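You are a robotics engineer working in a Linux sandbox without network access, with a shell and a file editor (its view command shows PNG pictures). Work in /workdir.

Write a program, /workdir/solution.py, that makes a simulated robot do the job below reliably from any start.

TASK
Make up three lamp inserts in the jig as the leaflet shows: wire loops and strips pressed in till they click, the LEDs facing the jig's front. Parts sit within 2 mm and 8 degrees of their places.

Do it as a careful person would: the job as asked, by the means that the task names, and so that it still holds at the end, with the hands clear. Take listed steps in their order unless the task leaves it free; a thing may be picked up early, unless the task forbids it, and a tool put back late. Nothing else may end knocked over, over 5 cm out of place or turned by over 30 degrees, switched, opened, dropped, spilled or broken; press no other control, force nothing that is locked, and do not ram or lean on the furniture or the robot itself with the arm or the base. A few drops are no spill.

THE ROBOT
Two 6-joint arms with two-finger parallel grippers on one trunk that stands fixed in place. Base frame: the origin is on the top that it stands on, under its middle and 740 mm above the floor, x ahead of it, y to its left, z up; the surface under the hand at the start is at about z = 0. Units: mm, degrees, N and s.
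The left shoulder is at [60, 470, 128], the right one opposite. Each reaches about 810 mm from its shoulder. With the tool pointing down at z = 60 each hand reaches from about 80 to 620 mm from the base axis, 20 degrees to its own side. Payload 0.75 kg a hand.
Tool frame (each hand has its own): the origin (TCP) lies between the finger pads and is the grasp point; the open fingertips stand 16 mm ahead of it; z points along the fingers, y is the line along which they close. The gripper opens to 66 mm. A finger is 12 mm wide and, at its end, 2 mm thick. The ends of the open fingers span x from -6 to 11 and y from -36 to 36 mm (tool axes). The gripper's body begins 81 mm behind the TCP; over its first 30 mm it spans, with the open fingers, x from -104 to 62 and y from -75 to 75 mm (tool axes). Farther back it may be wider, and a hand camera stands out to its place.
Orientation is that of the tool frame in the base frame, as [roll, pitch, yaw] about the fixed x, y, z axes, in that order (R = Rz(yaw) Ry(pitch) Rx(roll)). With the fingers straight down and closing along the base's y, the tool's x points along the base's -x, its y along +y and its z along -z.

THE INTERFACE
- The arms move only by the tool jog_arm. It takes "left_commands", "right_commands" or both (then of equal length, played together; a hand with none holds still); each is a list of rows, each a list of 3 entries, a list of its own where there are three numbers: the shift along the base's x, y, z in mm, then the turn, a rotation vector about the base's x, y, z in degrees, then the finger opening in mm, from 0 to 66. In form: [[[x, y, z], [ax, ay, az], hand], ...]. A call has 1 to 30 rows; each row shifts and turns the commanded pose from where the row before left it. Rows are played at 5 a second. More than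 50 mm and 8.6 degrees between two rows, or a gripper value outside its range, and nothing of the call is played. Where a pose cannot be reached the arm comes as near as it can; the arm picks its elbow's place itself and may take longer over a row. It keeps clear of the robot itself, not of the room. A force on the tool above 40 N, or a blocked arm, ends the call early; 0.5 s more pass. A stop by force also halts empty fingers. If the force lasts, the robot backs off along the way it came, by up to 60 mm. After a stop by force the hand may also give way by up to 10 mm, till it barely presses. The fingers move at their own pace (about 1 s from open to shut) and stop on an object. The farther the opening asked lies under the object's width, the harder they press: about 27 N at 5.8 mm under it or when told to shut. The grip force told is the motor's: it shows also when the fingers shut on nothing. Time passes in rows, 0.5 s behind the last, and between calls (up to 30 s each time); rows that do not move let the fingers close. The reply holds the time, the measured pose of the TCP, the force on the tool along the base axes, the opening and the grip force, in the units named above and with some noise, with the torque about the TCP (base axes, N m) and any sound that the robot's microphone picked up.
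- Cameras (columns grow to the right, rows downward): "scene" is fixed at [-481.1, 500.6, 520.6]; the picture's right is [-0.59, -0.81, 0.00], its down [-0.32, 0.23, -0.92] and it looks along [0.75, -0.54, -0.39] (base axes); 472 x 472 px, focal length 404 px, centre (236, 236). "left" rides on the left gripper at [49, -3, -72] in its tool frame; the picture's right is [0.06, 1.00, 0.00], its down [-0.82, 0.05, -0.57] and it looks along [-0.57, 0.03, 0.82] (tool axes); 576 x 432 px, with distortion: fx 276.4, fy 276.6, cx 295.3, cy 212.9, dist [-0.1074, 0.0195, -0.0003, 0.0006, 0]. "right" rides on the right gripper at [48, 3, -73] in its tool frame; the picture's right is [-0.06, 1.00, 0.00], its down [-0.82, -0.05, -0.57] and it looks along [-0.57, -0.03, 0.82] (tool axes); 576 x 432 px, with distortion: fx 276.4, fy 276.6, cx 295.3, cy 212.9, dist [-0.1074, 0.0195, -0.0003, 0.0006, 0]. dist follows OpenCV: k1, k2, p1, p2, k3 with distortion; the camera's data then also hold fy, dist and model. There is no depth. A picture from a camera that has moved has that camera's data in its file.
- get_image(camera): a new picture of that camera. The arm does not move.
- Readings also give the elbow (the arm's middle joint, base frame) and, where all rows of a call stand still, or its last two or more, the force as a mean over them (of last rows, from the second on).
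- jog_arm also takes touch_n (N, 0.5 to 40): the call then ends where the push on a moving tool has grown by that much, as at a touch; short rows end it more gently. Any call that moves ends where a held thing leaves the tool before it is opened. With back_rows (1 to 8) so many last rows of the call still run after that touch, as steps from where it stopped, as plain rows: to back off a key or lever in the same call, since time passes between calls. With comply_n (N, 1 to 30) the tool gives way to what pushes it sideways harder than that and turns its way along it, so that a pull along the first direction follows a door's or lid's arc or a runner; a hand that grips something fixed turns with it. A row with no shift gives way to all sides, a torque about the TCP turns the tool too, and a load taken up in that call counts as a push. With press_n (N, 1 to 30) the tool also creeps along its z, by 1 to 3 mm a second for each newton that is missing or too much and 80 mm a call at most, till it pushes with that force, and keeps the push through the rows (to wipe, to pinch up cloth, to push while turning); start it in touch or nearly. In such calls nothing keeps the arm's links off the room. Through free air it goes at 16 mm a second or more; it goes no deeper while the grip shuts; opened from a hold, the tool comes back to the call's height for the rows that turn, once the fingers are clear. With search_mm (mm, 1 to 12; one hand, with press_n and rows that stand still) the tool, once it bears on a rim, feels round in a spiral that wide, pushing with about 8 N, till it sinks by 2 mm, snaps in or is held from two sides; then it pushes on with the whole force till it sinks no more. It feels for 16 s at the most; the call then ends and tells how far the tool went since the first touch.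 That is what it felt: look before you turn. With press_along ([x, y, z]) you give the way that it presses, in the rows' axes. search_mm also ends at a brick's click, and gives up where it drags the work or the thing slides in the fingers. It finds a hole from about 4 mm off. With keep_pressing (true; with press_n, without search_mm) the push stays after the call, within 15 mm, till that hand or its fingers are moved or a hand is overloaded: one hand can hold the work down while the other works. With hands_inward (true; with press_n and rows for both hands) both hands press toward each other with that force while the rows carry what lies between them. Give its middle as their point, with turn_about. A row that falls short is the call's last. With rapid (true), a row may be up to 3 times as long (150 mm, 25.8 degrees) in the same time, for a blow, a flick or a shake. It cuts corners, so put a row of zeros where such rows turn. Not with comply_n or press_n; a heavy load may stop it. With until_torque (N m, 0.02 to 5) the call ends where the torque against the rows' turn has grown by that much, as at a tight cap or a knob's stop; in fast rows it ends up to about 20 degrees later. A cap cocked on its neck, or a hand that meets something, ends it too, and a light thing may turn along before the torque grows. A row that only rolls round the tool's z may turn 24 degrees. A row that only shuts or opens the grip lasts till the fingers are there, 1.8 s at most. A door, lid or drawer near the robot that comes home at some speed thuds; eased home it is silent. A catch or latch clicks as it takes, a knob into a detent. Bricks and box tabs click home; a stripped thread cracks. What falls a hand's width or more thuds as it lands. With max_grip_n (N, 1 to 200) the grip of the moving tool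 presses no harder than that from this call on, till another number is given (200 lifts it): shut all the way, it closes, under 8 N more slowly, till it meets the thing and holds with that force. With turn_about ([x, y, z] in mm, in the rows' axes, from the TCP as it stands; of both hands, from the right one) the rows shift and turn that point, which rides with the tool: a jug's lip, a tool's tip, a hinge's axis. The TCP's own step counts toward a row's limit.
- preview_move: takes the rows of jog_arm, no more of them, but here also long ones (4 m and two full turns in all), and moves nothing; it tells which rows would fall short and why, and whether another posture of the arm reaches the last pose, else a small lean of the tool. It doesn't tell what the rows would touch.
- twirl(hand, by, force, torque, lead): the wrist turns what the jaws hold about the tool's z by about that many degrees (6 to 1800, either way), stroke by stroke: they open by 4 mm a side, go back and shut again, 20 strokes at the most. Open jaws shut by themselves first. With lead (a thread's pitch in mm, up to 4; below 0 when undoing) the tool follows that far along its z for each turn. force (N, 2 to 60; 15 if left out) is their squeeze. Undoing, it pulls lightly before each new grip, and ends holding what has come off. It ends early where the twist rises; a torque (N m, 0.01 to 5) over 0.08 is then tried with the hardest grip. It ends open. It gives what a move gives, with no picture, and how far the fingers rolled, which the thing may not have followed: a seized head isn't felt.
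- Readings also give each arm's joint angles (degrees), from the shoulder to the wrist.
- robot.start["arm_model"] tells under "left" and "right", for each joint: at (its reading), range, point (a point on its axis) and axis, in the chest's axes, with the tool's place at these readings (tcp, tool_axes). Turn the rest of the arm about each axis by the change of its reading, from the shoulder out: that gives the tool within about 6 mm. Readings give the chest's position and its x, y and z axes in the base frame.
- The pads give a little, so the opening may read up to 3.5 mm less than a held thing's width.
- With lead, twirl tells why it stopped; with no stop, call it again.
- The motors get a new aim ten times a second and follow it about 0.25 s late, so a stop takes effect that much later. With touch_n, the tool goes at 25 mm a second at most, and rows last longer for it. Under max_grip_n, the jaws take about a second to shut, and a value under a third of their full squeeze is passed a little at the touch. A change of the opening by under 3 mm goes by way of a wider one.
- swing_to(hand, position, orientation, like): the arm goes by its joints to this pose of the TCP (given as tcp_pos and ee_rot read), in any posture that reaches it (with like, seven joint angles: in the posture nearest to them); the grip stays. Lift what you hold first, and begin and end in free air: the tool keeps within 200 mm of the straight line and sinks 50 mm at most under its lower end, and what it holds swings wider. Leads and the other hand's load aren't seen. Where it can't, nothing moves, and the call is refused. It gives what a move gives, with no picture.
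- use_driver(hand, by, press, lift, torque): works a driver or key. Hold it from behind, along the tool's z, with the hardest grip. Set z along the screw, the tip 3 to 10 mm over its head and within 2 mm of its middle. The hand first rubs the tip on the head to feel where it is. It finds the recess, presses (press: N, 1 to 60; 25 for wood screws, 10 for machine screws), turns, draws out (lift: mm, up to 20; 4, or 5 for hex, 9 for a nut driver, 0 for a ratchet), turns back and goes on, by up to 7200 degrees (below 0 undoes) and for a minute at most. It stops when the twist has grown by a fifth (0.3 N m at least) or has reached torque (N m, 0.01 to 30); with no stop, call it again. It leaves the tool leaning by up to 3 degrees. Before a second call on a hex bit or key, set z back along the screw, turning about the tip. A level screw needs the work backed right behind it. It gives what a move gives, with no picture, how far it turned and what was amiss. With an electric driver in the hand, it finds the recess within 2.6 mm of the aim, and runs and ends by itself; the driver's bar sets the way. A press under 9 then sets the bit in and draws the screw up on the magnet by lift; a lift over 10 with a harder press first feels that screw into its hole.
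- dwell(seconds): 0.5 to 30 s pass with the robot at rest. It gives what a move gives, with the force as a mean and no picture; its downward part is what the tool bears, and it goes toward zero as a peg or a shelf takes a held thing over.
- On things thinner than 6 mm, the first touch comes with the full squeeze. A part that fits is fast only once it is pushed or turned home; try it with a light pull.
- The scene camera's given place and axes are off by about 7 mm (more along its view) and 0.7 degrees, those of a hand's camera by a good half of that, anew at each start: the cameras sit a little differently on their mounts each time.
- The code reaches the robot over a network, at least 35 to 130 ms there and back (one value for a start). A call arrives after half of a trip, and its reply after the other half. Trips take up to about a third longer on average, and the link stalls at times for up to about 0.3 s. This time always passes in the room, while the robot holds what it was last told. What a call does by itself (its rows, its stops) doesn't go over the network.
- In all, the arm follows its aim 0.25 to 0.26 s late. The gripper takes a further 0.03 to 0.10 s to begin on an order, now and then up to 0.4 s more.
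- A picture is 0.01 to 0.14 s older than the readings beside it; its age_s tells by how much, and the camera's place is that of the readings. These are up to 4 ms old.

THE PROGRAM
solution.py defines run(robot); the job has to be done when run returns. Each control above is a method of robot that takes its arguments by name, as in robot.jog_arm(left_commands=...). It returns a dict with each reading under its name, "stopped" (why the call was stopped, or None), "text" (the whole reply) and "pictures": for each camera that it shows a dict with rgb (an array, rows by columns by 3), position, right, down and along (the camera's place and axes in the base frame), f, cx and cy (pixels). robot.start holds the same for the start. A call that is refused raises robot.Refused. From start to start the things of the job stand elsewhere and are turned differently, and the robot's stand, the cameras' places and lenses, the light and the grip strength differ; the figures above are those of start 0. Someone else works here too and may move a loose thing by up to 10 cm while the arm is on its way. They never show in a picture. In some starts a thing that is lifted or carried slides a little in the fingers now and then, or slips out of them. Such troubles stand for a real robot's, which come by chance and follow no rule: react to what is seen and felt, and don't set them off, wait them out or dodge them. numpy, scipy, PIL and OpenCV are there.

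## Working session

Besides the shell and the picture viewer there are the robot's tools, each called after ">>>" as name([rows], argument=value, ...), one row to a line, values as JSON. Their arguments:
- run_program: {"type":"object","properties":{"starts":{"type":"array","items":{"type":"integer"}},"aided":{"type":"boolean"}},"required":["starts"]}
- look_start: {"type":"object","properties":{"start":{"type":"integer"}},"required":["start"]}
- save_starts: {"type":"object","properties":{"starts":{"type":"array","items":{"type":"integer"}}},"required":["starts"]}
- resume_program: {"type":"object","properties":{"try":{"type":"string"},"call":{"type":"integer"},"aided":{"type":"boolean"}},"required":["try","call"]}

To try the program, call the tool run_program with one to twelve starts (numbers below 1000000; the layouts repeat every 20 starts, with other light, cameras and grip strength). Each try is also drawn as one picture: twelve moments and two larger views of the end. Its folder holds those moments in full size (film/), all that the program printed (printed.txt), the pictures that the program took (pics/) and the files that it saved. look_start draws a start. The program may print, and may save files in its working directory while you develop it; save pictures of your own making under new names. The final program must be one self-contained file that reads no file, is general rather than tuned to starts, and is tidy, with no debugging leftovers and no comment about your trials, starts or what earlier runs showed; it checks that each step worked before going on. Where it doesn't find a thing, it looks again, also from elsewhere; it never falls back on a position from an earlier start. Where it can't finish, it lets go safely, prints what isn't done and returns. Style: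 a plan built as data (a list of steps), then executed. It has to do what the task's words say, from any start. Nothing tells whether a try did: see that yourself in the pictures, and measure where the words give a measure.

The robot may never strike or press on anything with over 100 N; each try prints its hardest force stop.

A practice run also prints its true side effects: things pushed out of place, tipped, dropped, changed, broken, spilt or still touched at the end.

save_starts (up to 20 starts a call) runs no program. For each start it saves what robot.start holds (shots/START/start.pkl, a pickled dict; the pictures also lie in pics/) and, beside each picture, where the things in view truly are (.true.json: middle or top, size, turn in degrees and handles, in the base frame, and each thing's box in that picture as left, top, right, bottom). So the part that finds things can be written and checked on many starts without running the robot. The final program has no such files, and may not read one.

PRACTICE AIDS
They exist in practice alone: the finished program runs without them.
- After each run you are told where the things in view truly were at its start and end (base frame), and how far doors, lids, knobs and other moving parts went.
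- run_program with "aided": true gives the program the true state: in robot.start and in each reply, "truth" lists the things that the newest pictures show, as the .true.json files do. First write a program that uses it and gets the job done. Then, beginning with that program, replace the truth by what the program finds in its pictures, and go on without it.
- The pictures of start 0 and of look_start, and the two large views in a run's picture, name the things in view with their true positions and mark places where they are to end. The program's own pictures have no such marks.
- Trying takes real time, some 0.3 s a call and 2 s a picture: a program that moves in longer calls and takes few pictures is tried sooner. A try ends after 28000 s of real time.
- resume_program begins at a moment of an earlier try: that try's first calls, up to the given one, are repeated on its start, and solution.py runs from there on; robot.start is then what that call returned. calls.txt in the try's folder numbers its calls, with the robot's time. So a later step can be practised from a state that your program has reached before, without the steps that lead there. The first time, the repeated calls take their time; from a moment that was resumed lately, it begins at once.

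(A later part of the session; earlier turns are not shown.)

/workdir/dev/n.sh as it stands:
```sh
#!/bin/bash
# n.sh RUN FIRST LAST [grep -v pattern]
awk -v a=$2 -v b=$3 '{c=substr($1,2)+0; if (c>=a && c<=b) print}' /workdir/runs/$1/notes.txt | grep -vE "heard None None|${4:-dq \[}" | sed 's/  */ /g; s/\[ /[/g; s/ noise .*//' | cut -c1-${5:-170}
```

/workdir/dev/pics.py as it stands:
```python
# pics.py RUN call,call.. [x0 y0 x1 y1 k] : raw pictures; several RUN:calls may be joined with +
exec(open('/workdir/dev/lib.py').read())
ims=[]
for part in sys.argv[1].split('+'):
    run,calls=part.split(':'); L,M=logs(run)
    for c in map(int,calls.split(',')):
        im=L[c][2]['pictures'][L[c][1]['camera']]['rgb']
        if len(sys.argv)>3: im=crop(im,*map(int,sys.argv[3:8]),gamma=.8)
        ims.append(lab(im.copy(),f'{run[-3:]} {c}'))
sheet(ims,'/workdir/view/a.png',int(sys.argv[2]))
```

>>> run_program(starts=[41,42,43,44,46,48,49,50,51,52,54,59])

```text
start 41: the program ran to its end; ended at 1421 s after 1115 calls; force stops 0; side effects: none; picture: runs/029_start41/film.png
truly, at the start (base frame, mm): switch cap middle [329.0, 74.0, 11.0], turned -2.0 degrees; switch cap middle [93.0, -14.0, 11.0], turned 83.0 degrees; switch cap middle [230.0, 325.0, 11.0], turned 64.0 degrees; light strip middle [313.0, 398.0, 156.0], turned 180.0 degrees; wire loop middle [241.0, -179.0, 24.0], turned -90.0 degrees; light strip middle [317.0, 340.0, 156.0], turned 180.0 degrees; wire loop middle [241.0, -224.0, 24.0], turned -90.0 degrees; light strip middle [317.0, 282.0, 156.0], turned 180.0 degrees; insert leaflet middle [485.0, -47.0, 133.0], turned -94.0 degrees; led stick middle [307.0, -482.0, 44.0], turned -90.0 degrees; battery middle [263.0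, -482.0, 35.0], turned -90.0 degrees; led stick middle [307.0, -530.0, 44.0], turned -90.0 degrees; battery middle [263.0, -530.0, 35.0], turned -90.0 degrees; led stick middle [307.0, -578.0, 44.0], turned -90.0 degrees; battery middle [263.0, -578.0, 35.0], turned -90.0 degrees; black knob middle [170.0, -520.0, 8.0], turned -90.0 degrees
truly, at the end (base frame, mm): switch cap middle [143.0, -66.0, 11.0], turned 101.0 degrees; switch cap middle [183.0, 105.0, 23.0], turned 131.0 degrees; switch cap middle [217.0, 50.0, 23.0], turned -179.0 degrees; wire loop middle [189.0, -179.0, 24.0], turned -90.0 degrees; wire loop middle [174.0, -80.0, 21.0], turned -91.0 degrees; light strip middle [219.0, 50.0, 169.0], turned -179.0 degrees; wire loop middle [189.0, -269.0, 24.0], turned -90.0 degrees; wire loop middle [241.0, -179.0, 24.0], turned -90.0 degrees; light strip middle [138.0, 181.0, 13.0], turned 18.0 degrees; wire loop middle [241.0, -224.0, 24.0], turned -90.0 degrees; wire loop middle [241.0, -271.0, 24.0], turned -90.0 degrees; light strip middle [317.0, 282.0, 156.0], turned 180.0 degrees; led stick middle [307.0, -482.0, 44.0], turned -90.0 degrees; battery middle [263.0, -482.0, 35.0], turned -90.0 degrees; led stick middle [307.0, -530.0, 44.0], turned -90.0 degrees; battery middle [263.0, -530.0, 35.0], turned -90.0 degrees
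 in the right hand's way
back loop in the middle ring: something is in the right hand's way
back loop in the middle ring: something is in the right hand's way
back loop in the middle ring: something is in the right hand's way
back loop in the middle ring: something is in the right hand's way
back loop in the middle ring: something is in the right hand's way
back loop in the middle ring: something is in the right hand's way
front loop in the middle ring: something is in the right hand's way
front loop in the middle ring: something is in the right hand's way
front loop in the middle ring: something is in the right hand's way
front loop in the middle ring: something is in the right hand's way
front loop in the middle ring: something is in the right hand's way
front loop in the middle ring: something is in the right hand's way
front loop in the middle ring: something is in the right hand's way
front loop in the middle ring: something is in the right hand's way
back loop in the right ring: something is in the right hand's way
back loop in the right ring: something is in the right hand's way
back loop in the right ring: something is in the right hand's way
back loop in the right ring: the loop doesn't go in
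back loop in the right ring: the loop doesn't go in
back loop in the right ring: the cap doesn't sit right
cap in the right ring: the cap isn't seen where it was
cap in the right ring: the cap isn't seen where it was
cap in the right ring: the cap isn't seen where it was
cap in the right ring: the cap isn't seen where it was
cap in the right ring: the cap isn't seen where it was
cap in the right ring: the cap isn't seen where it was
cap in the right ring: the cap isn't seen where it was
strip in the left ring: the strip doesn't go in
strip in the left ring: the cap doesn't sit right
cap in the left ring: no hand can take the cap there
cap in the left ring: no hand can take the cap there
cap in the left ring: no hand can take the cap there
cap in the left ring: no hand can take the cap there
cap in the left ring: no hand can take the cap there
cap in the left ring: no hand can take the cap there
cap in the left ring: no hand can take the cap there
Not done: cap in the right ring; cap in the left ring; back loop in the left ring; front loop in the left ring; back loop in the middle ring; front loop in the middle ring; back loop in the right ring; front loop in the right ring; strip in the right ring; strip in the left ring
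calls 1115 pics 307 wall 2482 cpu 336

start 42: the program ran to its end; ended at 596 s after 397 calls; force stops 0; side effects: none; picture: runs/029_start42/film.png
truly, at the start (base frame, mm): switch cap middle [397.0, 291.0, 11.0], turned 128.0 degrees; switch cap middle [99.0, 306.0, 11.0], turned -38.0 degrees; switch cap middle [92.0, 127.0, 11.0], turned 89.0 degrees; wire loop middle [189.0, -179.0, 24.0], turned -90.0 degrees; wire loop middle [189.0, -224.0, 24.0], turned -90.0 degrees; light strip middle [317.0, 398.0, 156.0], turned 180.0 degrees; wire loop middle [189.0, -269.0, 24.0], turned -90.0 degrees; wire loop middle [241.0, -179.0, 24.0], turned -90.0 degrees; light strip middle [317.0, 340.0, 156.0], turned 180.0 degrees; wire loop middle [241.0, -224.0, 24.0], turned -90.0 degrees; wire loop middle [241.0, -271.0, 24.0], turned -90.0 degrees; light strip middle [317.0, 282.0, 156.0], turned 180.0 degrees; insert leaflet middle [466.0, -102.0, 133.0], turned -81.0 degrees; led stick middle [307.0, -482.0, 44.0], turned -90.0 degrees; battery middle [263.0, -482.0, 35.0], turned -90.0 degrees; led stick middle [307.0, -530.0, 44.0], turned -90.0 degrees
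truly, at the end (base frame, mm): switch cap middle [217.0, 50.0, 23.0], turned -180.0 degrees; switch cap middle [217.0, 140.0, 23.0], turned -178.0 degrees; switch cap middle [217.0, -40.0, 23.0], turned 180.0 degrees; wire loop middle [207.0, 50.0, 28.0], turned 1.0 degrees; wire loop middle [231.0, 141.0, 28.0], turned 2.0 degrees; light strip middle [219.0, -40.0, 169.0], turned 180.0 degrees; wire loop middle [231.0, 50.0, 28.0], turned 0.0 degrees; wire loop middle [207.0, -40.0, 28.0], turned 1.0 degrees; light strip middle [219.0, 50.0, 169.0], turned -180.0 degrees; wire loop middle [207.0, 140.0, 28.0], turned 3.0 degrees; wire loop middle [231.0, -40.0, 28.0], turned 0.0 degrees; light strip middle [219.0, 140.0, 169.0], turned -180.0 degrees; led stick middle [307.0, -482.0, 44.0], turned -90.0 degrees; battery middle [263.0, -482.0, 35.0], turned -90.0 degrees; led stick middle [307.0, -530.0, 44.0], turned -90.0 degrees; battery middle [263.0, -530.0, 35.0], turned -90.0 degrees
All three inserts are made up.
calls 397 pics 103 wall 921 cpu 92

start 43: the program ran to its end; ended at 500 s after 343 calls; force stops 0; side effects: none; picture: runs/029_start43/film.png
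truly, at the start (base frame, mm): switch cap middle [165.0, 75.0, 11.0], turned -120.0 degrees; switch cap middle [156.0, 170.0, 11.0], turned 171.0 degrees; switch cap middle [182.0, 258.0, 11.0], turned -70.0 degrees; wire loop middle [239.0, -229.0, 24.0], turned -90.0 degrees; wire loop middle [239.0, -274.0, 24.0], turned -90.0 degrees; light strip middle [367.0, 348.0, 156.0], turned 180.0 degrees; wire loop middle [239.0, -319.0, 24.0], turned -90.0 degrees; wire loop middle [291.0, -229.0, 24.0], turned -90.0 degrees; light strip middle [367.0, 290.0, 156.0], turned 180.0 degrees; wire loop middle [291.0, -274.0, 24.0], turned -90.0 degrees; wire loop middle [291.0, -321.0, 24.0], turned -90.0 degrees; light strip middle [367.0, 232.0, 156.0], turned 180.0 degrees; insert leaflet middle [462.0, -135.0, 133.0], turned -82.0 degrees; led stick middle [357.0, -532.0, 44.0], turned -90.0 degrees; battery middle [313.0, -532.0, 35.0], turned -90.0 degrees; white knob middle [220.0, -510.0, 8.0], turned -90.0 degrees
truly, at the end (base frame, mm): switch cap middle [267.0, -90.0, 23.0], turned 178.0 degrees; switch cap middle [266.0, 90.0, 23.0], turned 179.0 degrees; switch cap middle [267.0, 0.0, 23.0], turned -179.0 degrees; wire loop middle [281.0, 0.0, 28.0], turned -2.0 degrees; wire loop middle [257.0, 90.0, 28.0], turned -2.0 degrees; light strip middle [269.0, -90.0, 169.0], turned 179.0 degrees; wire loop middle [281.0, 90.0, 28.0], turned 0.0 degrees; wire loop middle [257.0, -89.0, 28.0], turned -2.0 degrees; light strip middle [269.0, 0.0, 169.0], turned -179.0 degrees; wire loop middle [281.0, -90.0, 28.0], turned 0.0 degrees; wire loop middle [257.0, 0.0, 28.0], turned 4.0 degrees; light strip middle [269.0, 90.0, 169.0], turned 179.0 degrees; led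 stick middle [357.0, -532.0, 44.0], turned -90.0 degrees; battery middle [313.0, -532.0, 35.0], turned -90.0 degrees; led stick middle [357.0, -580.0, 44.0], turned -90.0 degrees; battery middle [313.0, -580.0, 35.0], turned -90.0 degrees
All three inserts are made up.
calls 343 pics 97 wall 816 cpu 80

start 44: the program ran to its end; ended at 515 s after 342 calls; force stops 0; side effects: none; picture: runs/029_start44/film.png
truly, at the start (base frame, mm): switch cap middle [346.0, 219.0, 11.0], turned 146.0 degrees; switch cap middle [140.0, 122.0, 11.0], turned -55.0 degrees; wire loop middle [239.0, -79.0, 24.0], turned -90.0 degrees; wire loop middle [239.0, -124.0, 24.0], turned -90.0 degrees; light strip middle [367.0, 498.0, 156.0], turned 180.0 degrees; wire loop middle [239.0, -169.0, 24.0], turned -90.0 degrees; wire loop middle [291.0, -79.0, 24.0], turned -90.0 degrees; light strip middle [367.0, 440.0, 156.0], turned 180.0 degrees; wire loop middle [291.0, -124.0, 24.0], turned -90.0 degrees; wire loop middle [291.0, -171.0, 24.0], turned -90.0 degrees; light strip middle [367.0, 382.0, 156.0], turned 180.0 degrees; insert leaflet middle [518.0, 5.0, 133.0], turned -98.0 degrees; led stick middle [357.0, -382.0, 44.0], turned -90.0 degrees; battery middle [313.0, -382.0, 35.0], turned -90.0 degrees; white knob middle [220.0, -360.0, 8.0], turned -90.0 degrees; led stick middle [357.0, -430.0, 44.0], turned -90.0 degrees
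truly, at the end (base frame, mm): switch cap middle [266.0, 240.0, 23.0], turned 179.0 degrees; switch cap middle [266.0, 150.0, 23.0], turned 179.0 degrees; switch cap middle [267.0, 60.0, 23.0], turned 179.0 degrees; wire loop middle [281.0, 240.0, 28.0], turned 3.0 degrees; wire loop middle [281.0, 150.0, 28.0], turned 0.0 degrees; light strip middle [269.0, 60.0, 169.0], turned 179.0 degrees; wire loop middle [281.0, 60.0, 28.0], turned -1.0 degrees; wire loop middle [257.0, 241.0, 28.0], turned -1.0 degrees; light strip middle [269.0, 150.0, 169.0], turned 179.0 degrees; wire loop middle [257.0, 151.0, 28.0], turned -2.0 degrees; wire loop middle [257.0, 61.0, 28.0], turned -3.0 degrees; light strip middle [269.0, 240.0, 169.0], turned 179.0 degrees; led stick middle [357.0, -382.0, 44.0], turned -90.0 degrees; led stick middle [357.0, -430.0, 44.0], turned -90.0 degrees; battery middle [313.0, -382.0, 35.0], turned -90.0 degrees; battery middle [313.0, -430.0, 35.0], turned -90.0 degrees
All three inserts are made up.
calls 342 pics 91 wall 810 cpu 79

start 46: the program ran to its end; ended at 516 s after 371 calls; force stops 0; side effects: none; picture: runs/029_start46/film.png
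truly, at the start (base frame, mm): switch cap middle [216.0, 164.0, 11.0], turned -124.0 degrees; switch cap middle [337.0, 358.0, 11.0], turned -159.0 degrees; switch cap middle [279.0, 454.0, 11.0], turned -11.0 degrees; wire loop middle [289.0, -179.0, 24.0], turned -90.0 degrees; wire loop middle [289.0, -224.0, 24.0], turned -90.0 degrees; light strip middle [417.0, 398.0, 156.0], turned 180.0 degrees; wire loop middle [289.0, -269.0, 24.0], turned -90.0 degrees; wire loop middle [341.0, -179.0, 24.0], turned -90.0 degrees; light strip middle [417.0, 340.0, 156.0], turned -180.0 degrees; wire loop middle [341.0, -224.0, 24.0], turned -90.0 degrees; wire loop middle [341.0, -271.0, 24.0], turned -90.0 degrees; light strip middle [417.0, 282.0, 156.0], turned -180.0 degrees; insert leaflet middle [553.0, 23.0, 133.0], turned -79.0 degrees; battery middle [363.0, -482.0, 35.0], turned -90.0 degrees; led stick middle [407.0, -482.0, 44.0], turned -90.0 degrees; white knob middle [270.0, -460.0, 8.0], turned -90.0 degrees
truly, at the end (base frame, mm): switch cap middle [317.0, -40.0, 23.0], turned 180.0 degrees; switch cap middle [317.0, 50.0, 23.0], turned 178.0 degrees; switch cap middle [317.0, 140.0, 23.0], turned 180.0 degrees; wire loop middle [307.0, 50.0, 28.0], turned -2.0 degrees; wire loop middle [331.0, 140.0, 28.0], turned -1.0 degrees; light strip middle [319.0, -40.0, 169.0], turned -179.0 degrees; wire loop middle [331.0, 49.0, 28.0], turned -5.0 degrees; wire loop middle [307.0, -40.0, 28.0], turned 1.0 degrees; light strip middle [319.0, 50.0, 169.0], turned 178.0 degrees; wire loop middle [307.0, 140.0, 28.0], turned 0.0 degrees; wire loop middle [331.0, -40.0, 28.0], turned -1.0 degrees; light strip middle [319.0, 140.0, 169.0], turned -180.0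 degrees; led stick middle [407.0, -482.0, 44.0], turned -90.0 degrees; battery middle [363.0, -482.0, 35.0], turned -90.0 degrees; led stick middle [407.0, -530.0, 44.0], turned -90.0 degrees; battery middle [363.0, -530.0, 35.0], turned -90.0 degrees
All three inserts are made up.
calls 371 pics 101 wall 859 cpu 81

start 48: the program ran to its end; ended at 575 s after 403 calls; force stops 0; side effects: none; picture: runs/029_start48/film.png
truly, at the start (base frame, mm): switch cap middle [179.0, 67.0, 11.0], turned -101.0 degrees; switch cap middle [553.0, 399.0, 11.0], turned -70.0 degrees; switch cap middle [169.0, 142.0, 11.0], turned -160.0 degrees; wire loop middle [289.0, -129.0, 24.0], turned -90.0 degrees; wire loop middle [289.0, -174.0, 24.0], turned -90.0 degrees; light strip middle [417.0, 448.0, 156.0], turned 180.0 degrees; wire loop middle [289.0, -219.0, 24.0], turned -90.0 degrees; wire loop middle [341.0, -129.0, 24.0], turned -90.0 degrees; light strip middle [417.0, 390.0, 156.0], turned 180.0 degrees; wire loop middle [341.0, -174.0, 24.0], turned -90.0 degrees; wire loop middle [341.0, -221.0, 24.0], turned -90.0 degrees; light strip middle [417.0, 332.0, 156.0], turned 180.0 degrees; insert leaflet middle [562.0, 72.0, 133.0], turned -92.0 degrees; white knob middle [270.0, -410.0, 8.0], turned -90.0 degrees; battery middle [363.0, -432.0, 35.0], turned -90.0 degrees; led stick middle [407.0, -432.0, 44.0], turned -90.0 degrees
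truly, at the end (base frame, mm): switch cap middle [317.0, 10.0, 23.0], turned -179.0 degrees; switch cap middle [317.0, 100.0, 23.0], turned 180.0 degrees; switch cap middle [316.0, 190.0, 23.0], turned 179.0 degrees; wire loop middle [332.0, 10.0, 28.0], turned 0.0 degrees; wire loop middle [331.0, 190.0, 28.0], turned 0.0 degrees; light strip middle [320.0, 10.0, 169.0], turned -178.0 degrees; wire loop middle [307.0, 100.0, 28.0], turned 2.0 degrees; wire loop middle [331.0, 99.0, 28.0], turned -3.0 degrees; light strip middle [319.0, 100.0, 169.0], turned -180.0 degrees; wire loop middle [307.0, 191.0, 28.0], turned -3.0 degrees; wire loop middle [308.0, 10.0, 28.0], turned 4.0 degrees; light strip middle [319.0, 190.0, 169.0], turned 178.0 degrees; led stick middle [407.0, -432.0, 44.0], turned -90.0 degrees; battery middle [363.0, -432.0, 35.0], turned -90.0 degrees; led stick middle [407.0, -480.0, 44.0], turned -90.0 degrees; battery middle [363.0, -480.0, 35.0], turned -90.0 degrees
cap in the middle ring: the cap's tab is on its other side
cap in the middle ring: the cap's tab is on its other side
All three inserts are made up.
calls 403 pics 105 wall 902 cpu 86

start 49: the program ran to its end; ended at 529 s after 374 calls; force stops 0; side effects: none; picture: runs/029_start49/film.png
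truly, at the start (base frame, mm): switch cap middle [148.0, 154.0, 11.0], turned 15.0 degrees; switch cap middle [468.0, 431.0, 11.0], turned -90.0 degrees; switch cap middle [190.0, 415.0, 11.0], turned 179.0 degrees; wire loop middle [239.0, -129.0, 24.0], turned -90.0 degrees; wire loop middle [239.0, -174.0, 24.0], turned -90.0 degrees; light strip middle [367.0, 448.0, 156.0], turned 180.0 degrees; wire loop middle [239.0, -219.0, 24.0], turned -90.0 degrees; wire loop middle [291.0, -129.0, 24.0], turned -90.0 degrees; light strip middle [367.0, 390.0, 156.0], turned 180.0 degrees; wire loop middle [291.0, -174.0, 24.0], turned -90.0 degrees; wire loop middle [291.0, -221.0, 24.0], turned -90.0 degrees; light strip middle [367.0, 332.0, 156.0], turned 180.0 degrees; insert leaflet middle [546.0, 138.0, 133.0], turned -90.0 degrees; led stick middle [357.0, -432.0, 44.0], turned -90.0 degrees; battery middle [313.0, -432.0, 35.0], turned -90.0 degrees; white knob middle [220.0, -410.0, 8.0], turned -90.0 degrees
truly, at the end (base frame, mm): switch cap middle [267.0, 10.0, 23.0], turned 178.0 degrees; switch cap middle [267.0, 190.0, 23.0], turned -180.0 degrees; switch cap middle [267.0, 100.0, 23.0], turned 180.0 degrees; wire loop middle [257.0, 100.0, 28.0], turned 0.0 degrees; wire loop middle [281.0, 190.0, 28.0], turned -2.0 degrees; light strip middle [269.0, 10.0, 169.0], turned 178.0 degrees; wire loop middle [281.0, 100.0, 28.0], turned 1.0 degrees; wire loop middle [257.0, 10.0, 28.0], turned -1.0 degrees; light strip middle [269.0, 100.0, 169.0], turned 180.0 degrees; wire loop middle [257.0, 190.0, 28.0], turned 2.0 degrees; wire loop middle [281.0, 9.0, 28.0], turned -2.0 degrees; light strip middle [269.0, 190.0, 169.0], turned 180.0 degrees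; led stick middle [357.0, -432.0, 44.0], turned -90.0 degrees; battery middle [313.0, -432.0, 35.0], turned -90.0 degrees; led stick middle [357.0, -480.0, 44.0], turned -90.0 degrees; battery middle [313.0, -480.0, 35.0], turned -90.0 degrees
All three inserts are made up.
calls 374 pics 102 wall 879 cpu 88

start 50: the program ran to its end; ended at 844 s after 591 calls; force stops 0; side effects: none; picture: runs/029_start50/film.png
truly, at the start (base frame, mm): switch cap middle [419.0, 145.0, 11.0], turned 151.0 degrees; switch cap middle [332.0, 291.0, 11.0], turned 103.0 degrees; switch cap middle [439.0, 229.0, 11.0], turned -80.0 degrees; wire loop middle [289.0, -129.0, 24.0], turned -90.0 degrees; wire loop middle [289.0, -174.0, 24.0], turned -90.0 degrees; light strip middle [417.0, 448.0, 156.0], turned 180.0 degrees; wire loop middle [289.0, -219.0, 24.0], turned -90.0 degrees; wire loop middle [341.0, -129.0, 24.0], turned -90.0 degrees; light strip middle [417.0, 390.0, 156.0], turned 180.0 degrees; wire loop middle [341.0, -174.0, 24.0], turned -90.0 degrees; wire loop middle [341.0, -221.0, 24.0], turned -90.0 degrees; light strip middle [417.0, 332.0, 156.0], turned 180.0 degrees; insert leaflet middle [591.0, 163.0, 133.0], turned -92.0 degrees; battery middle [363.0, -432.0, 35.0], turned -90.0 degrees; led stick middle [407.0, -432.0, 44.0], turned -90.0 degrees; white knob middle [270.0, -410.0, 8.0], turned -90.0 degrees
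truly, at the end (base frame, mm): switch cap middle [317.0, 190.0, 23.0], turned -180.0 degrees; switch cap middle [375.0, 16.0, 18.0], turned 145.0 degrees; switch cap middle [317.0, 100.0, 23.0], turned 179.0 degrees; wire loop middle [348.0, 36.0, 13.0], turned -129.0 degrees; wire loop middle [331.0, 190.0, 28.0], turned 0.0 degrees; light strip middle [319.0, 100.0, 169.0], turned 179.0 degrees; wire loop middle [307.0, 100.0, 28.0], turned -3.0 degrees; wire loop middle [325.0, 12.0, 13.0], turned 115.0 degrees; light strip middle [319.0, 190.0, 169.0], turned 180.0 degrees; wire loop middle [307.0, 189.0, 28.0], turned -1.0 degrees; wire loop middle [331.0, 100.0, 28.0], turned 0.0 degrees; light strip middle [417.0, 332.0, 156.0], turned 180.0 degrees; led stick middle [407.0, -432.0, 44.0], turned -90.0 degrees; battery middle [363.0, -432.0, 35.0], turned -90.0 degrees; led stick middle [407.0, -480.0, 44.0], turned -90.0 degrees; battery middle [363.0, -480.0, 35.0], turned -90.0 degrees
back loop in the right ring: the loop doesn't sit right
back loop in the right ring: the fingers didn't get hold of the loop
back loop in the right ring: something is in the right hand's way
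back loop in the right ring: something is in the right hand's way
back loop in the right ring: something is in the right hand's way
back loop in the right ring: the loop has left the fingers
back loop in the right ring: the loop doesn't go in
back loop in the right ring: the cap doesn't sit right
cap in the right ring: the cap isn't seen where it was
cap in the right ring: the cap isn't seen where it was
cap in the right ring: the cap isn't seen where it was
cap in the right ring: the cap isn't seen where it was
cap in the right ring: the cap isn't seen where it was
cap in the right ring: the cap isn't seen where it was
cap in the right ring: the cap isn't seen where it was
Not done: cap in the right ring; back loop in the right ring; front loop in the right ring; strip in the right ring
calls 591 pics 166 wall 1339 cpu 173

start 51: the program ran to its end; ended at 507 s after 358 calls; force stops 0; side effects: none; picture: runs/029_start51/film.png
truly, at the start (base frame, mm): switch cap middle [564.0, 252.0, 11.0], turned 65.0 degrees; switch cap middle [415.0, 70.0, 11.0], turned 17.0 degrees; switch cap middle [183.0, -50.0, 11.0], turned 122.0 degrees; wire loop middle [289.0, -229.0, 24.0], turned -90.0 degrees; light strip middle [417.0, 348.0, 156.0], turned 180.0 degrees; wire loop middle [341.0, -229.0, 24.0], turned -90.0 degrees; light strip middle [417.0, 290.0, 156.0], turned 180.0 degrees; wire loop middle [341.0, -274.0, 24.0], turned -90.0 degrees; wire loop middle [341.0, -321.0, 24.0], turned -90.0 degrees; light strip middle [417.0, 232.0, 156.0], turned 180.0 degrees; led stick middle [407.0, -532.0, 44.0], turned -90.0 degrees; battery middle [363.0, -532.0, 35.0], turned -90.0 degrees; led stick middle [407.0, -580.0, 44.0], turned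 -90.0 degrees; battery middle [363.0, -580.0, 35.0], turned -90.0 degrees; white knob middle [270.0, -510.0, 8.0], turned -90.0 degrees; insert leaflet middle [585.0, -99.0, 133.0], turned -86.0 degrees
truly, at the end (base frame, mm): switch cap middle [317.0, 0.0, 23.0], turned 178.0 degrees; switch cap middle [316.0, 90.0, 23.0], turned 178.0 degrees; switch cap middle [317.0, -90.0, 23.0], turned 179.0 degrees; wire loop middle [307.0, 0.0, 28.0], turned -1.0 degrees; wire loop middle [331.0, 90.0, 28.0], turned -1.0 degrees; light strip middle [319.0, -90.0, 169.0], turned -180.0 degrees; wire loop middle [331.0, -1.0, 28.0], turned -2.0 degrees; wire loop middle [307.0, -89.0, 28.0], turned 0.0 degrees; light strip middle [319.0, 0.0, 169.0], turned 178.0 degrees; wire loop middle [307.0, 91.0, 28.0], turned -3.0 degrees; wire loop middle [331.0, -90.0, 28.0], turned -2.0 degrees; light strip middle [319.0, 90.0, 169.0], turned 178.0 degrees; led stick middle [407.0, -532.0, 44.0], turned -90.0 degrees; battery middle [363.0, -532.0, 35.0], turned -90.0 degrees; white knob middle [270.0, -510.0, 8.0], turned -90.0 degrees; led stick middle [407.0, -580.0, 44.0], turned -90.0 degrees
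All three inserts are made up.
calls 358 pics 97 wall 830 cpu 81

start 52: the program ran to its end; ended at 1156 s after 890 calls; force stops 0; side effects: none; picture: runs/029_start52/film.png
truly, at the start (base frame, mm): switch cap middle [427.0, 254.0, 11.0], turned 134.0 degrees; switch cap middle [-15.0, 329.0, 11.0], turned -173.0 degrees; wire loop middle [189.0, -229.0, 24.0], turned -90.0 degrees; wire loop middle [189.0, -274.0, 24.0], turned -90.0 degrees; light strip middle [317.0, 348.0, 156.0], turned 180.0 degrees; wire loop middle [189.0, -319.0, 24.0], turned -90.0 degrees; wire loop middle [241.0, -229.0, 24.0], turned -90.0 degrees; light strip middle [317.0, 290.0, 156.0], turned 180.0 degrees; wire loop middle [241.0, -274.0, 24.0], turned -90.0 degrees; wire loop middle [241.0, -321.0, 24.0], turned -90.0 degrees; light strip middle [317.0, 232.0, 156.0], turned 180.0 degrees; insert leaflet middle [483.0, -133.0, 133.0], turned -82.0 degrees; led stick middle [307.0, -532.0, 44.0], turned -90.0 degrees; battery middle [263.0, -532.0, 35.0], turned -90.0 degrees; led stick middle [307.0, -580.0, 44.0], turned -90.0 degrees; battery middle [263.0, -580.0, 35.0], turned -90.0 degrees
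truly, at the end (base frame, mm): switch cap middle [217.0, 90.0, 23.0], turned 179.0 degrees; switch cap middle [217.0, 0.0, 23.0], turned 177.0 degrees; switch cap middle [217.0, -90.0, 23.0], turned 178.0 degrees; wire loop middle [231.0, -1.0, 29.0], turned -3.0 degrees; wire loop middle [207.0, 90.0, 28.0], turned 0.0 degrees; light strip middle [219.0, -90.0, 169.0], turned 178.0 degrees; wire loop middle [231.0, 89.0, 28.0], turned 0.0 degrees; wire loop middle [207.0, -90.0, 28.0], turned -1.0 degrees; light strip middle [219.0, -1.0, 169.0], turned 176.0 degrees; wire loop middle [231.0, -91.0, 28.0], turned -2.0 degrees; wire loop middle [177.0, 26.0, 13.0], turned -91.0 degrees; light strip middle [219.0, 90.0, 169.0], turned 178.0 degrees; led stick middle [307.0, -532.0, 44.0], turned -90.0 degrees; battery middle [263.0, -532.0, 35.0], turned -90.0 degrees; led stick middle [307.0, -580.0, 44.0], turned -90.0 degrees; battery middle [263.0, -580.0, 35.0], turned -90.0 degrees
front loop in the middle ring: the loop doesn't sit right
back loop in the middle ring: the loop doesn't sit right
back loop in the middle ring: the loop doesn't sit right
back loop in the middle ring: the loop doesn't sit right
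back loop in the middle ring: the loop doesn't sit right
front loop in the middle ring: the fingers didn't get hold of the loop
front loop in the middle ring: the fingers didn't get hold of the loop
front loop in the middle ring: the fingers didn't get hold of the loop
front loop in the middle ring: the fingers didn't get hold of the loop
front loop in the middle ring: the fingers didn't get hold of the loop
front loop in the middle ring: the fingers didn't get hold of the loop
front loop in the middle ring: the fingers didn't get hold of the loop
front loop in the right ring: the loop doesn't sit right
front loop in the right ring: the loop doesn't sit right
back loop in the right ring: the loop doesn't sit right
back loop in the right ring: the loop doesn't sit right
back loop in the right ring: the loop doesn't sit right
front loop in the right ring: the left arm has no free way
front loop in the right ring: the right arm has no free way
Not done: back loop in the right ring; front loop in the right ring
calls 890 pics 191 wall 1803 cpu 125

start 54: the program ran to its end; ended at 458 s after 267 calls; force stops 0; side effects: none; picture: runs/029_start54/film.png
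truly, at the start (base frame, mm): switch cap middle [551.0, 240.0, 11.0], turned -71.0 degrees; switch cap middle [99.0, 11.0, 11.0], turned 110.0 degrees; switch cap middle [128.0, 176.0, 11.0], turned 56.0 degrees; wire loop middle [239.0, -179.0, 24.0], turned -90.0 degrees; wire loop middle [239.0, -224.0, 24.0], turned -90.0 degrees; light strip middle [367.0, 398.0, 156.0], turned 180.0 degrees; wire loop middle [239.0, -269.0, 24.0], turned -90.0 degrees; wire loop middle [291.0, -179.0, 24.0], turned -90.0 degrees; light strip middle [367.0, 340.0, 156.0], turned 180.0 degrees; wire loop middle [291.0, -224.0, 24.0], turned -90.0 degrees; wire loop middle [291.0, -271.0, 24.0], turned -90.0 degrees; light strip middle [367.0, 282.0, 156.0], turned 180.0 degrees; insert leaflet middle [498.0, -27.0, 133.0], turned -92.0 degrees; led stick middle [357.0, -482.0, 44.0], turned -90.0 degrees; battery middle [313.0, -482.0, 35.0], turned -90.0 degrees; white knob middle [220.0, -460.0, 8.0], turned -90.0 degrees
truly, at the end (base frame, mm): switch cap middle [266.0, 140.0, 23.0], turned 180.0 degrees; switch cap middle [267.0, -40.0, 23.0], turned -180.0 degrees; wire loop middle [257.0, -40.0, 28.0], turned 1.0 degrees; wire loop middle [281.0, 140.0, 28.0], turned 0.0 degrees; light strip middle [269.0, -40.0, 169.0], turned -179.0 degrees; wire loop middle [281.0, -40.0, 28.0], turned 1.0 degrees; wire loop middle [291.0, -179.0, 24.0], turned -90.0 degrees; light strip middle [269.0, 140.0, 169.0], turned -179.0 degrees; wire loop middle [257.0, 140.0, 28.0], turned 0.0 degrees; wire loop middle [291.0, -271.0, 24.0], turned -90.0 degrees; light strip middle [367.0, 282.0, 156.0], turned 180.0 degrees; led stick middle [357.0, -482.0, 44.0], turned -90.0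 degrees; battery middle [313.0, -482.0, 35.0], turned -90.0 degrees; led stick middle [357.0, -530.0, 44.0], turned -90.0 degrees; battery middle [313.0, -530.0, 35.0], turned -90.0 degrees; led stick middle [357.0, -578.0, 44.0], turned -90.0 degrees
cap in the left ring: the cap isn't seen where it was
cap in the middle ring: the cap's tab is on its other side
cap in the middle ring: no hand can take the cap there
cap in the middle ring: no hand can take the cap there
cap in the middle ring: no hand can take the cap there
cap in the middle ring: no hand can take the cap there
cap in the middle ring: no hand can take the cap there
cap in the middle ring: no hand can take the cap there
cap in the middle ring: no hand can take the cap there
Not done: cap in the middle ring; back loop in the middle ring; front loop in the middle ring; strip in the middle ring
calls 267 pics 74 wall 785 cpu 140

start 59: the program ran to its end; ended at 518 s after 378 calls; force stops 0; side effects: none; picture: runs/029_start59/film.png
truly, at the start (base frame, mm): switch cap middle [180.0, 257.0, 11.0], turned 104.0 degrees; switch cap middle [296.0, 370.0, 11.0], turned -103.0 degrees; switch cap middle [213.0, 420.0, 11.0], turned -174.0 degrees; wire loop middle [289.0, -79.0, 24.0], turned -90.0 degrees; wire loop middle [289.0, -124.0, 24.0], turned -90.0 degrees; light strip middle [417.0, 498.0, 156.0], turned 180.0 degrees; wire loop middle [289.0, -169.0, 24.0], turned -90.0 degrees; wire loop middle [341.0, -79.0, 24.0], turned -90.0 degrees; light strip middle [417.0, 440.0, 156.0], turned -180.0 degrees; wire loop middle [341.0, -124.0, 24.0], turned -90.0 degrees; wire loop middle [341.0, -171.0, 24.0], turned -90.0 degrees; light strip middle [417.0, 382.0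, 156.0], turned -180.0 degrees; insert leaflet middle [544.0, 81.0, 133.0], turned -100.0 degrees; battery middle [363.0, -382.0, 35.0], turned -90.0 degrees; led stick middle [407.0, -382.0, 44.0], turned -90.0 degrees; white knob middle [270.0, -360.0, 8.0], turned -90.0 degrees
truly, at the end (base frame, mm): switch cap middle [317.0, 60.0, 23.0], turned 178.0 degrees; switch cap middle [316.0, 240.0, 23.0], turned -180.0 degrees; switch cap middle [317.0, 150.0, 23.0], turned 180.0 degrees; wire loop middle [331.0, 240.0, 28.0], turned 0.0 degrees; wire loop middle [331.0, 150.0, 28.0], turned -2.0 degrees; light strip middle [319.0, 60.0, 169.0], turned 178.0 degrees; wire loop middle [331.0, 59.0, 28.0], turned 1.0 degrees; wire loop middle [307.0, 240.0, 28.0], turned 0.0 degrees; light strip middle [319.0, 150.0, 169.0], turned -179.0 degrees; wire loop middle [307.0, 150.0, 28.0], turned 0.0 degrees; wire loop middle [307.0, 60.0, 28.0], turned -4.0 degrees; light strip middle [319.0, 240.0, 169.0], turned -180.0 degrees; led stick middle [407.0, -382.0, 44.0], turned -90.0 degrees; battery middle [363.0, -382.0, 35.0], turned -90.0 degrees; led stick middle [407.0, -430.0, 44.0], turned -90.0 degrees; battery middle [363.0, -430.0, 35.0], turned -90.0 degrees
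cap in the right ring: the cap isn't seen where it was
All three inserts are made up.
calls 378 pics 104 wall 864 cpu 76
```

```bash
cd /workdir; cp -r src dev/src_029; cat > dev/o.sh <<'E'
#!/bin/bash
grep -E "TROUBLE|==|chosen|stopover|heard \[|heard [a-z]" /workdir/runs/$1/notes.txt | grep -v "heard None None" | cut -c1-${2:-120} | sed 's/ wall.*//'
E
chmod +x dev/o.sh; dev/o.sh 029_start41 | head -40
```

```text
[0] == 0 find the jig, the racks and the leaflet
[18] == 1 cap in the right ring
[18] chosen cap 0.27 left [328.24  79.46  -0.  ] 6.36 0.24
[46] == 2 cap in the left ring
[46] chosen cap 0.68 left [ 95.35 -13.62  -0.  ] 6.36 0.56
[73] == 3 cap in the middle ring
[73] chosen cap 1.11 left [227.68 325.99   0.  ] 25.50 0.36
[95] == 4 back loop in the left ring
[95] chosen loop 0.56 right [ 195.02 -222.71   12.02] 1.90 0.56
[110] TROUBLE something is in the right hand's way
[111] == 4 back loop in the left ring
[119] TROUBLE something is in the right hand's way
[120] == 4 back loop in the left ring
[127] TROUBLE something is in the right hand's way
[128] == 4 back loop in the left ring
[135] TROUBLE something is in the right hand's way
[136] == 4 back loop in the left ring
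[143] TROUBLE something is in the right hand's way
[144] == 4 back loop in the left ring
[151] TROUBLE something is in the right hand's way
[152] == 4 back loop in the left ring
[159] TROUBLE something is in the right hand's way
[160] == 4 back loop in the left ring
[167] TROUBLE something is in the right hand's way
[168] == 5 front loop in the left ring
[176] TROUBLE something is in the right hand's way
[176] == 5 front loop in the left ring
[184] TROUBLE something is in the right hand's way
[184] == 5 front loop in the left ring
[192] TROUBLE something is in the right hand's way
[192] == 5 front loop in the left ring
[200] TROUBLE something is in the right hand's way
[200] == 5 front loop in the left ring
[208] TROUBLE something is in the right hand's way
[208] == 5 front loop in the left ring
[216] TROUBLE something is in the right hand's way
[216] == 5 front loop in the left ring
[224] TROUBLE something is in the right hand's way
[224] == 5 front loop in the left ring
[232] TROUBLE something is in the right hand's way
```

```bash
cd /workdir && dev/n.sh 029_start41 0 18 | head -30; dev/n.sh 029_start41 95 120 'xxxx' 200
```

```text
[0] == 0 find the jig, the racks and the leaflet wall 0
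[18] jig [(0.41, 0.78, array([204., 40.])), (0.39, 0.24, array([204., -68.])), (0.39, 0.78, array([200., 4.])), (0.39, 0.77, array([200., 24.]))]
[18] loop rack [(0.78, 0.75, array([220., -224.])), (0.77, 0.59, array([224., -224.])), (0.59, 0.46, array([220., -180.])), (0.59, 0.57, array([220., -180.]))]
[18] strip rack [(0.92, 0.51, array([312., 336.])), (0.82, 0.26, array([316., 348.])), (0.76, 0.44, array([316., 344.])), (0.68, 0.2, array([236., 16.]))]
[18] leaflet 3.55
[18] cap 0.95 0.89 [328.34 79.36 -0.15] -1.22
[18] cap 0.89 0.87 [227.85 326.26 -0.02] 65.78
[18] cap 0.82 0.83 [95.28 -12.86 -1. ] 84.60
[18] == 1 cap in the right ring wall 60
[18] chosen cap 0.27 left [328.24 79.46 -0. ] 6.36 0.24
[95] see ring True 0.77 inn [0.35 -0.15 -0.01 0.06 -0.07 -0.16] prior [0.65 0.61 0.65 0.27 0.33 0.34]
[95] see cap True 0.75 inn [-1.35 0.36 0.98 -0.2 -0.02 -0.42] prior [0.56 0.44 0.66 1.02 1.03 2.02]
[95] seated False True [-0.35 0.25 -0.01 -0.18 -0.12 -0.39]
[95] == 4 back loop in the left ring wall 224
[95] chosen loop 0.56 right [195.02 -222.71 12.02] 1.90 0.56
[97] see loop rack True 0.52 inn [-2.56 1.23 -1.2 0.08 0.65 -0.28] prior [5.67 9.44 5.4 1.7 1.17 1.89]
[97] see loop True 0.92 inn [-0.14 -0.61 -0.01 -0.23 3.07 0.86] prior [0.56 0.85 0.47 2.03 4.02 2.03]
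[98] settled [0.46 0.21 1.16 -0.07 0.04 -0.02] 0
[99] see loop rack True 0.59 inn [-0.1 0.14 -0.16 -0.02 -0.04 -0.04] prior [0.54 0.52 0.58 0.39 0.34 0.33]
[99] see loop True 0.91 inn [0.02 -0.04 -0.21 0.61 0.42 -0.23] prior [0.37 0.61 0.33 1.61 1.27 1.3 ]
[100] settled [0.51 0.09 -0.59 -0.16 -0.04 -0.23] 0
[101] shut 1.40 33.00 [-0.15 0.17 0.76 0.25 -0.03 0.12]
[102] vantage 160.00 17.83 30.47 60.00 0.00 12.00 [28.13] [-98.71 -3.95 149.18 88.1 53.84 -138.84]
[105] see loop True 0.46 inn [0.75 -2.41 18.75 1.64 0.23 0.89] prior [7.93 8.47 9.51 3.07 1.9 1.98]
[105] see jig True 0.55 inn [-1.77 6.24 -10.89 1.49 0.87 0.21] prior [5.26 2.88 5.18 1.2 1.28 1.24]
[105] see cap True 0.69 inn [0.57 -0.26 -0.2 0.23 0.57 0.09] prior [0.78 0.77 0.76 0.77 0.8 1.2 ]
[106] see loop True 0.62 inn [0.19 0.47 -0.32 0.49 0.36 -0.35] prior [0.28 1.31 1.17 2.1 0.64 0.65]
[106] see jig False 0.16 inn [1.16 2.32 -0.72 0.42 -0.46 0.26] prior [5.23 2.64 1.42 0.44 0.97 0.89]
[106] see jig False 0.28 inn [-0.04 2.97 3.16 0.65 0.48 -1.03] prior [5.88 3.46 2.74 0.66 1.07 0.98]
[106] see cap False 0.47 inn [-1.87 -3.22 10.65 -1.17 0.15 1.57] prior [5.21 2.61 1.37 0.67 1.11 1.09]
[106] see cap False 0.48 inn [-1.87 -2.99 10.94 -0.83 0.08 1.99] prior [6.01 3.64 3.54 3.11 3.23 6.11]
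[106] doubt [True True True] [4.75 2.48 1.01 2.08 1.21 1.27] pinch [0.55 0.05 -1.06 -0.1 1.22 0.14]
[107] step [-1.79 -1.19 -11.24 -0.81 0.16 0.24]
[108] dq [0. 1.04 0. 0.46 0. -0.37] got [-0.04 0.48 -0.04 0.58 0.06 0. ] bias [-0.18 0.23 0.29 0.04 -0.05 -0.35]
[108] step [-0.38 -0.99 -6.44 -0.53 -0.53 0.43]
[109] dq [0. 0.58 0. 0. 0. -0.4 ] got [-0.04 0.12 -0.34 0.11 0.24 -0.38] bias [-0.18 0.37 0.52 -0.04 -0.16 -0.35]
[109] step [-0.6 -1.62 -7.04 -0.55 -0.44 0.11]
[110] dq [0. 0.6 0. 0. 0.2 -0.26] got [0.02 0.24 -0.34 0.19 -0.03 -0.72] bias [-0.18 0.47 0.76 -0.14 -0.09 -0.21]
[110] step [-0.48 -3.17 -6.9 -0.73 -0.19 -0.47]
[110] TROUBLE something is in the right hand's way
[111] == 4 back loop in the left ring wall 276
[111] vantage 160.00 18.13 30.47 60.00 0.00 12.00 [27.02] [-98.87 -3.87 149.14 87.99 53.93 -138.89]
[114] see loop True 0.42 inn [0.12 2.59 -0.29 1.72 -0.14 -0.03] prior [5.37 3.4 3.27 2.89 1.24 1.22]
[114] see jig True 0.74 inn [-1.39 -0.63 -0.3 -0.15 0.08 -0.4 ] prior [0.54 0.57 0.5 0.22 0.32 0.25]
[114] see cap True 0.65 inn [0.29 0.46 -0.48 0.04 0.36 -2.39] prior [0.54 0.46 0.44 0.71 0.73 1.17]
[115] see loop True 0.56 inn [0.2 0.33 0.13 -0.94 -0.41 -0.43] prior [0.24 1.42 1.27 2.45 0.6 0.66]
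[115] see jig False 0.13 inn [-1.22 2.93 0.23 0.73 0.42 -0.79] prior [5.32 2.88 1.77 0.5 1.04 0.98]
[115] see jig False 0.15 inn [1.31 3.06 1.93 0.5 -0.23 0.27] prior [5.91 3.58 2.93 0.7 1.14 1.07]
[115] see cap False 0.43 inn [-2.15 -3.63 12.68 -0.64 -0.45 0.98] prior [5.38 2.73 1.86 0.71 1.18 1.19]
[115] see cap False 0.44 inn [-2.21 -3.29 12.98 -0.01 -0.64 1.42] prior [6.12 3.66 3.74 3.12 3.26 6.13]
[115] doubt [True True True] [5.04 2.72 1.46 2.42 1.28 1.35] pinch [0.91 0.07 -1.21 -0.16 1.62 0.22]
[116] step [-1.41 -1.53 -11.62 -0.95 0.29 -0.05]
[117] dq [0. 1.07 0. 0.29 0. -0.03] got [-0.04 0.47 0.08 0.78 -0.33 -0.11] bias [0.01 0.12 0.43 -0.13 -0.13 0.2 ]
[117] step [0.02 -2.16 -6.79 -0.95 -0.41 0.18]
[118] dq [0. 0.54 0. -0.31 0.31 -0.13] got [0.03 0.14 -0.3 -0.19 0.22 0. ] bias [0.01 0.24 0.65 -0.17 -0.1 0.16]
[118] step [-0.15 -2.53 -6.78 -0.85 -0.27 0.05]
[119] dq [0. 0.52 0. -0.33 0.42 0.02] got [0.1 0.06 -0.19 -0.49 0.19 0.2 ] bias [-0.1 0.38 0.84 -0.12 -0.03 0.11]
[119] step [-0.28 -2.53 -6.79 -0.65 0.05 -0.06]
[119] TROUBLE something is in the right hand's way
[120] == 4 back loop in the left ring wall 302
[120] vantage 160.00 18.35 29.00 60.00 0.00 12.00 [25.43] [-98.88 -3.78 149.07 87.99 53.94 -138.91]
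```

```bash
cd /workdir && python3 dev/pics.py 029_start41:14,16,18,97,100,106,107 4
```

```text
Traceback (most recent call last):
  File "/workdir/dev/pics.py", line 7, in <module>
    im=L[c][2]['pictures'][L[c][1]['camera']]['rgb']
                           ~~~~~~~^^^^^^^^^^
KeyError: 'camera'
```

View /workdir/view/a.png

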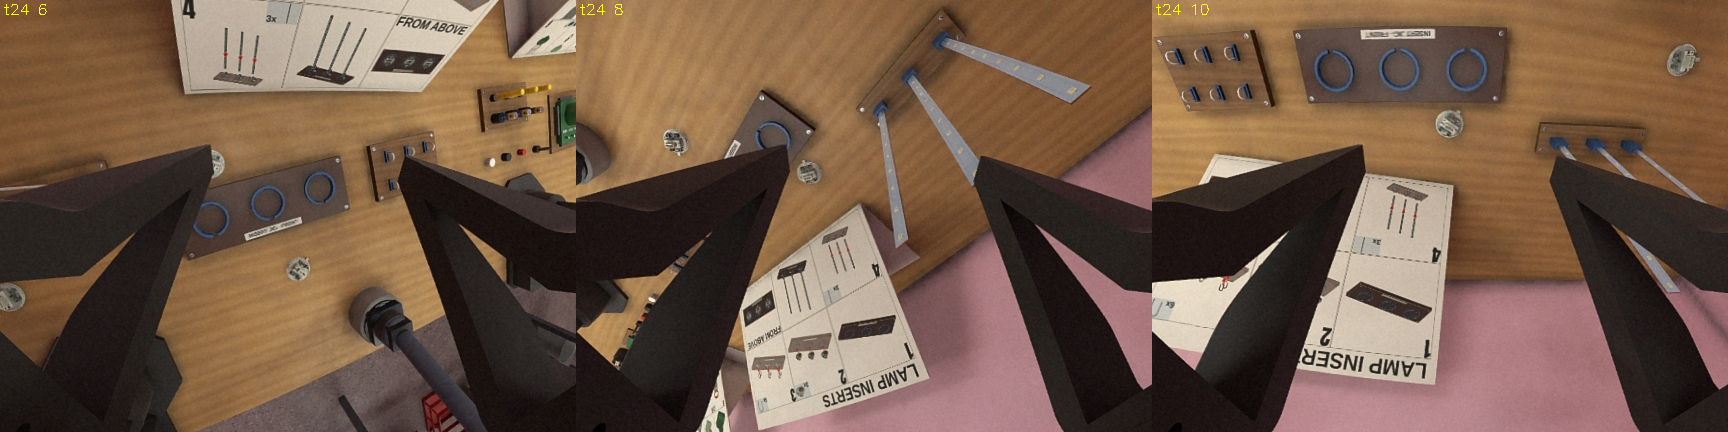

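```bash
cd /workdir && cat dev/seen.py; python3 dev/pics.py 029_start41:105,106 2
```

```text
# seen.py RUN FIRST LAST [kind] : overlays of the measurements between two calls
exec(open('/workdir/dev/lib.py').read())
L,M=logs(sys.argv[1]); ims=[]
for m in M:
    if int(sys.argv[2])<=m[0]<=int(sys.argv[3]) and (len(sys.argv)<5 or m[1] in sys.argv[4].split(',')):
        ims.append(lab(overlay(view_of(L,m[0]),[(KINDS[m[1]].shape,m[3])],size=230),f'{m[0]} {m[1]} {m[4]:.2f} {m[5]}'))
sheet(ims,'/workdir/view/a.png',3)
```

View /workdir/view/a.png

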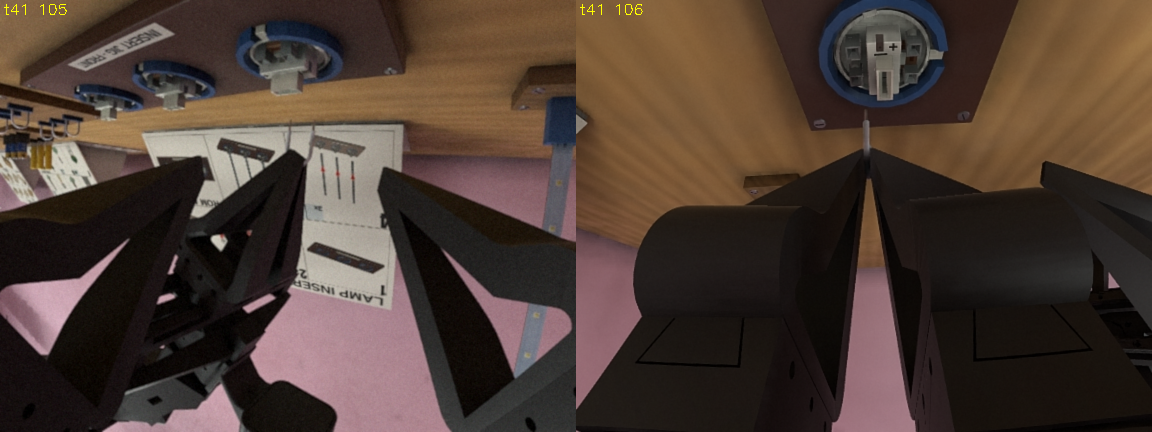

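```bash
cd /workdir && dev/o.sh 029_start50 | sed -n '14,50p'
```

```text
[156] == 6 back loop in the middle ring
[156] chosen loop 0.46 right [ 336.47 -220.06   12.02] 1.90 0.25
[175] heard snap None
[181] == 7 front loop in the middle ring
[181] chosen loop 0.25 right [ 284.33 -219.77   12.02] 1.90 0.25
[211] heard snap None
[217] == 8 back loop in the right ring
[217] chosen loop 0.00 right [ 284.28 -129.55   11.98] 1.90 0.00
[266] TROUBLE the loop doesn't sit right
[266] == 8 back loop in the right ring
[276] TROUBLE the fingers didn't get hold of the loop
[277] == 8 back loop in the right ring
[294] TROUBLE something is in the right hand's way
[295] == 8 back loop in the right ring
[302] TROUBLE something is in the right hand's way
[303] == 8 back loop in the right ring
[311] TROUBLE something is in the right hand's way
[312] == 8 back loop in the right ring
[316] TROUBLE the loop has left the fingers
[316] == 8 back loop in the right ring
[316] chosen loop 0.00 right [ 336.46 -129.96   11.99] 1.90 0.00
[416] TROUBLE the loop doesn't go in
[417] == 8 back loop in the right ring
[513] TROUBLE the cap doesn't sit right
[513] == 1 cap in the right ring
[513] chosen cap 7.92 left [314.8    9.6   11.24] 25.50 0.04
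[516] TROUBLE the cap isn't seen where it was
[516] == 1 cap in the right ring
[516] chosen cap 7.95 left [314.79   9.61  11.23] 25.50 0.04
[518] TROUBLE the cap isn't seen where it was
[518] == 1 cap in the right ring
[518] chosen cap 11.03 left [314.8    9.6   11.23] 25.50 0.36
[520] TROUBLE the cap isn't seen where it was
[520] == 1 cap in the right ring
[520] chosen cap 11.36 left [314.8    9.6   11.23] 25.50 0.04
[522] TROUBLE the cap isn't seen where it was
[522] == 1 cap in the right ring
```

```bash
cd /workdir && dev/o.sh 029_start52 | sed -n '8,60p'
```

```text
[89] == 4 back loop in the left ring
[89] chosen loop 0.03 right [ 192.82 -316.26   12.07] 1.90 0.00
[108] heard snap None
[114] == 5 front loop in the left ring
[114] chosen loop 0.00 right [ 190.81 -272.01   12.1 ] 1.90 0.00
[139] heard snap None
[145] == 6 back loop in the middle ring
[145] chosen loop 0.00 right [ 190.08 -227.13   12.1 ] 1.90 0.00
[170] heard snap None
[176] == 7 front loop in the middle ring
[176] chosen loop 0.00 right [ 243.18 -316.54   12.1 ] 1.90 0.00
[198] heard snap None
[200] heard pop None
[211] TROUBLE the loop doesn't sit right
[211] == 6 back loop in the middle ring
[247] TROUBLE the loop doesn't sit right
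[247] == 6 back loop in the middle ring
[283] TROUBLE the loop doesn't sit right
[283] == 6 back loop in the middle ring
[319] TROUBLE the loop doesn't sit right
[319] == 6 back loop in the middle ring
[354] TROUBLE the loop doesn't sit right
[354] == 6 back loop in the middle ring
[362] heard pop None
[363] heard snap None
[368] == 7 front loop in the middle ring
[376] TROUBLE the fingers didn't get hold of the loop
[377] == 7 front loop in the middle ring
[384] heard pop None
[385] TROUBLE the fingers didn't get hold of the loop
[386] == 7 front loop in the middle ring
[394] TROUBLE the fingers didn't get hold of the loop
[395] == 7 front loop in the middle ring
[407] TROUBLE the fingers didn't get hold of the loop
[408] == 7 front loop in the middle ring
[418] TROUBLE the fingers didn't get hold of the loop
[419] == 7 front loop in the middle ring
[429] TROUBLE the fingers didn't get hold of the loop
[430] == 7 front loop in the middle ring
[437] TROUBLE the fingers didn't get hold of the loop
[438] == 8 back loop in the right ring
[438] chosen loop 0.00 right [ 242.43 -271.6    12.11] 1.90 0.00
[458] heard snap None
[464] == 9 front loop in the right ring
[464] chosen loop 0.00 right [ 241.82 -226.68   12.11] 1.90 0.00
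[486] heard snap None
[492] == 8 back loop in the right ring
[502] heard pop None
[503] heard snap None
[508] == 9 front loop in the right ring
[525] heard pop None
[526] heard snap None
[531] == 8 back loop in the right ring
```

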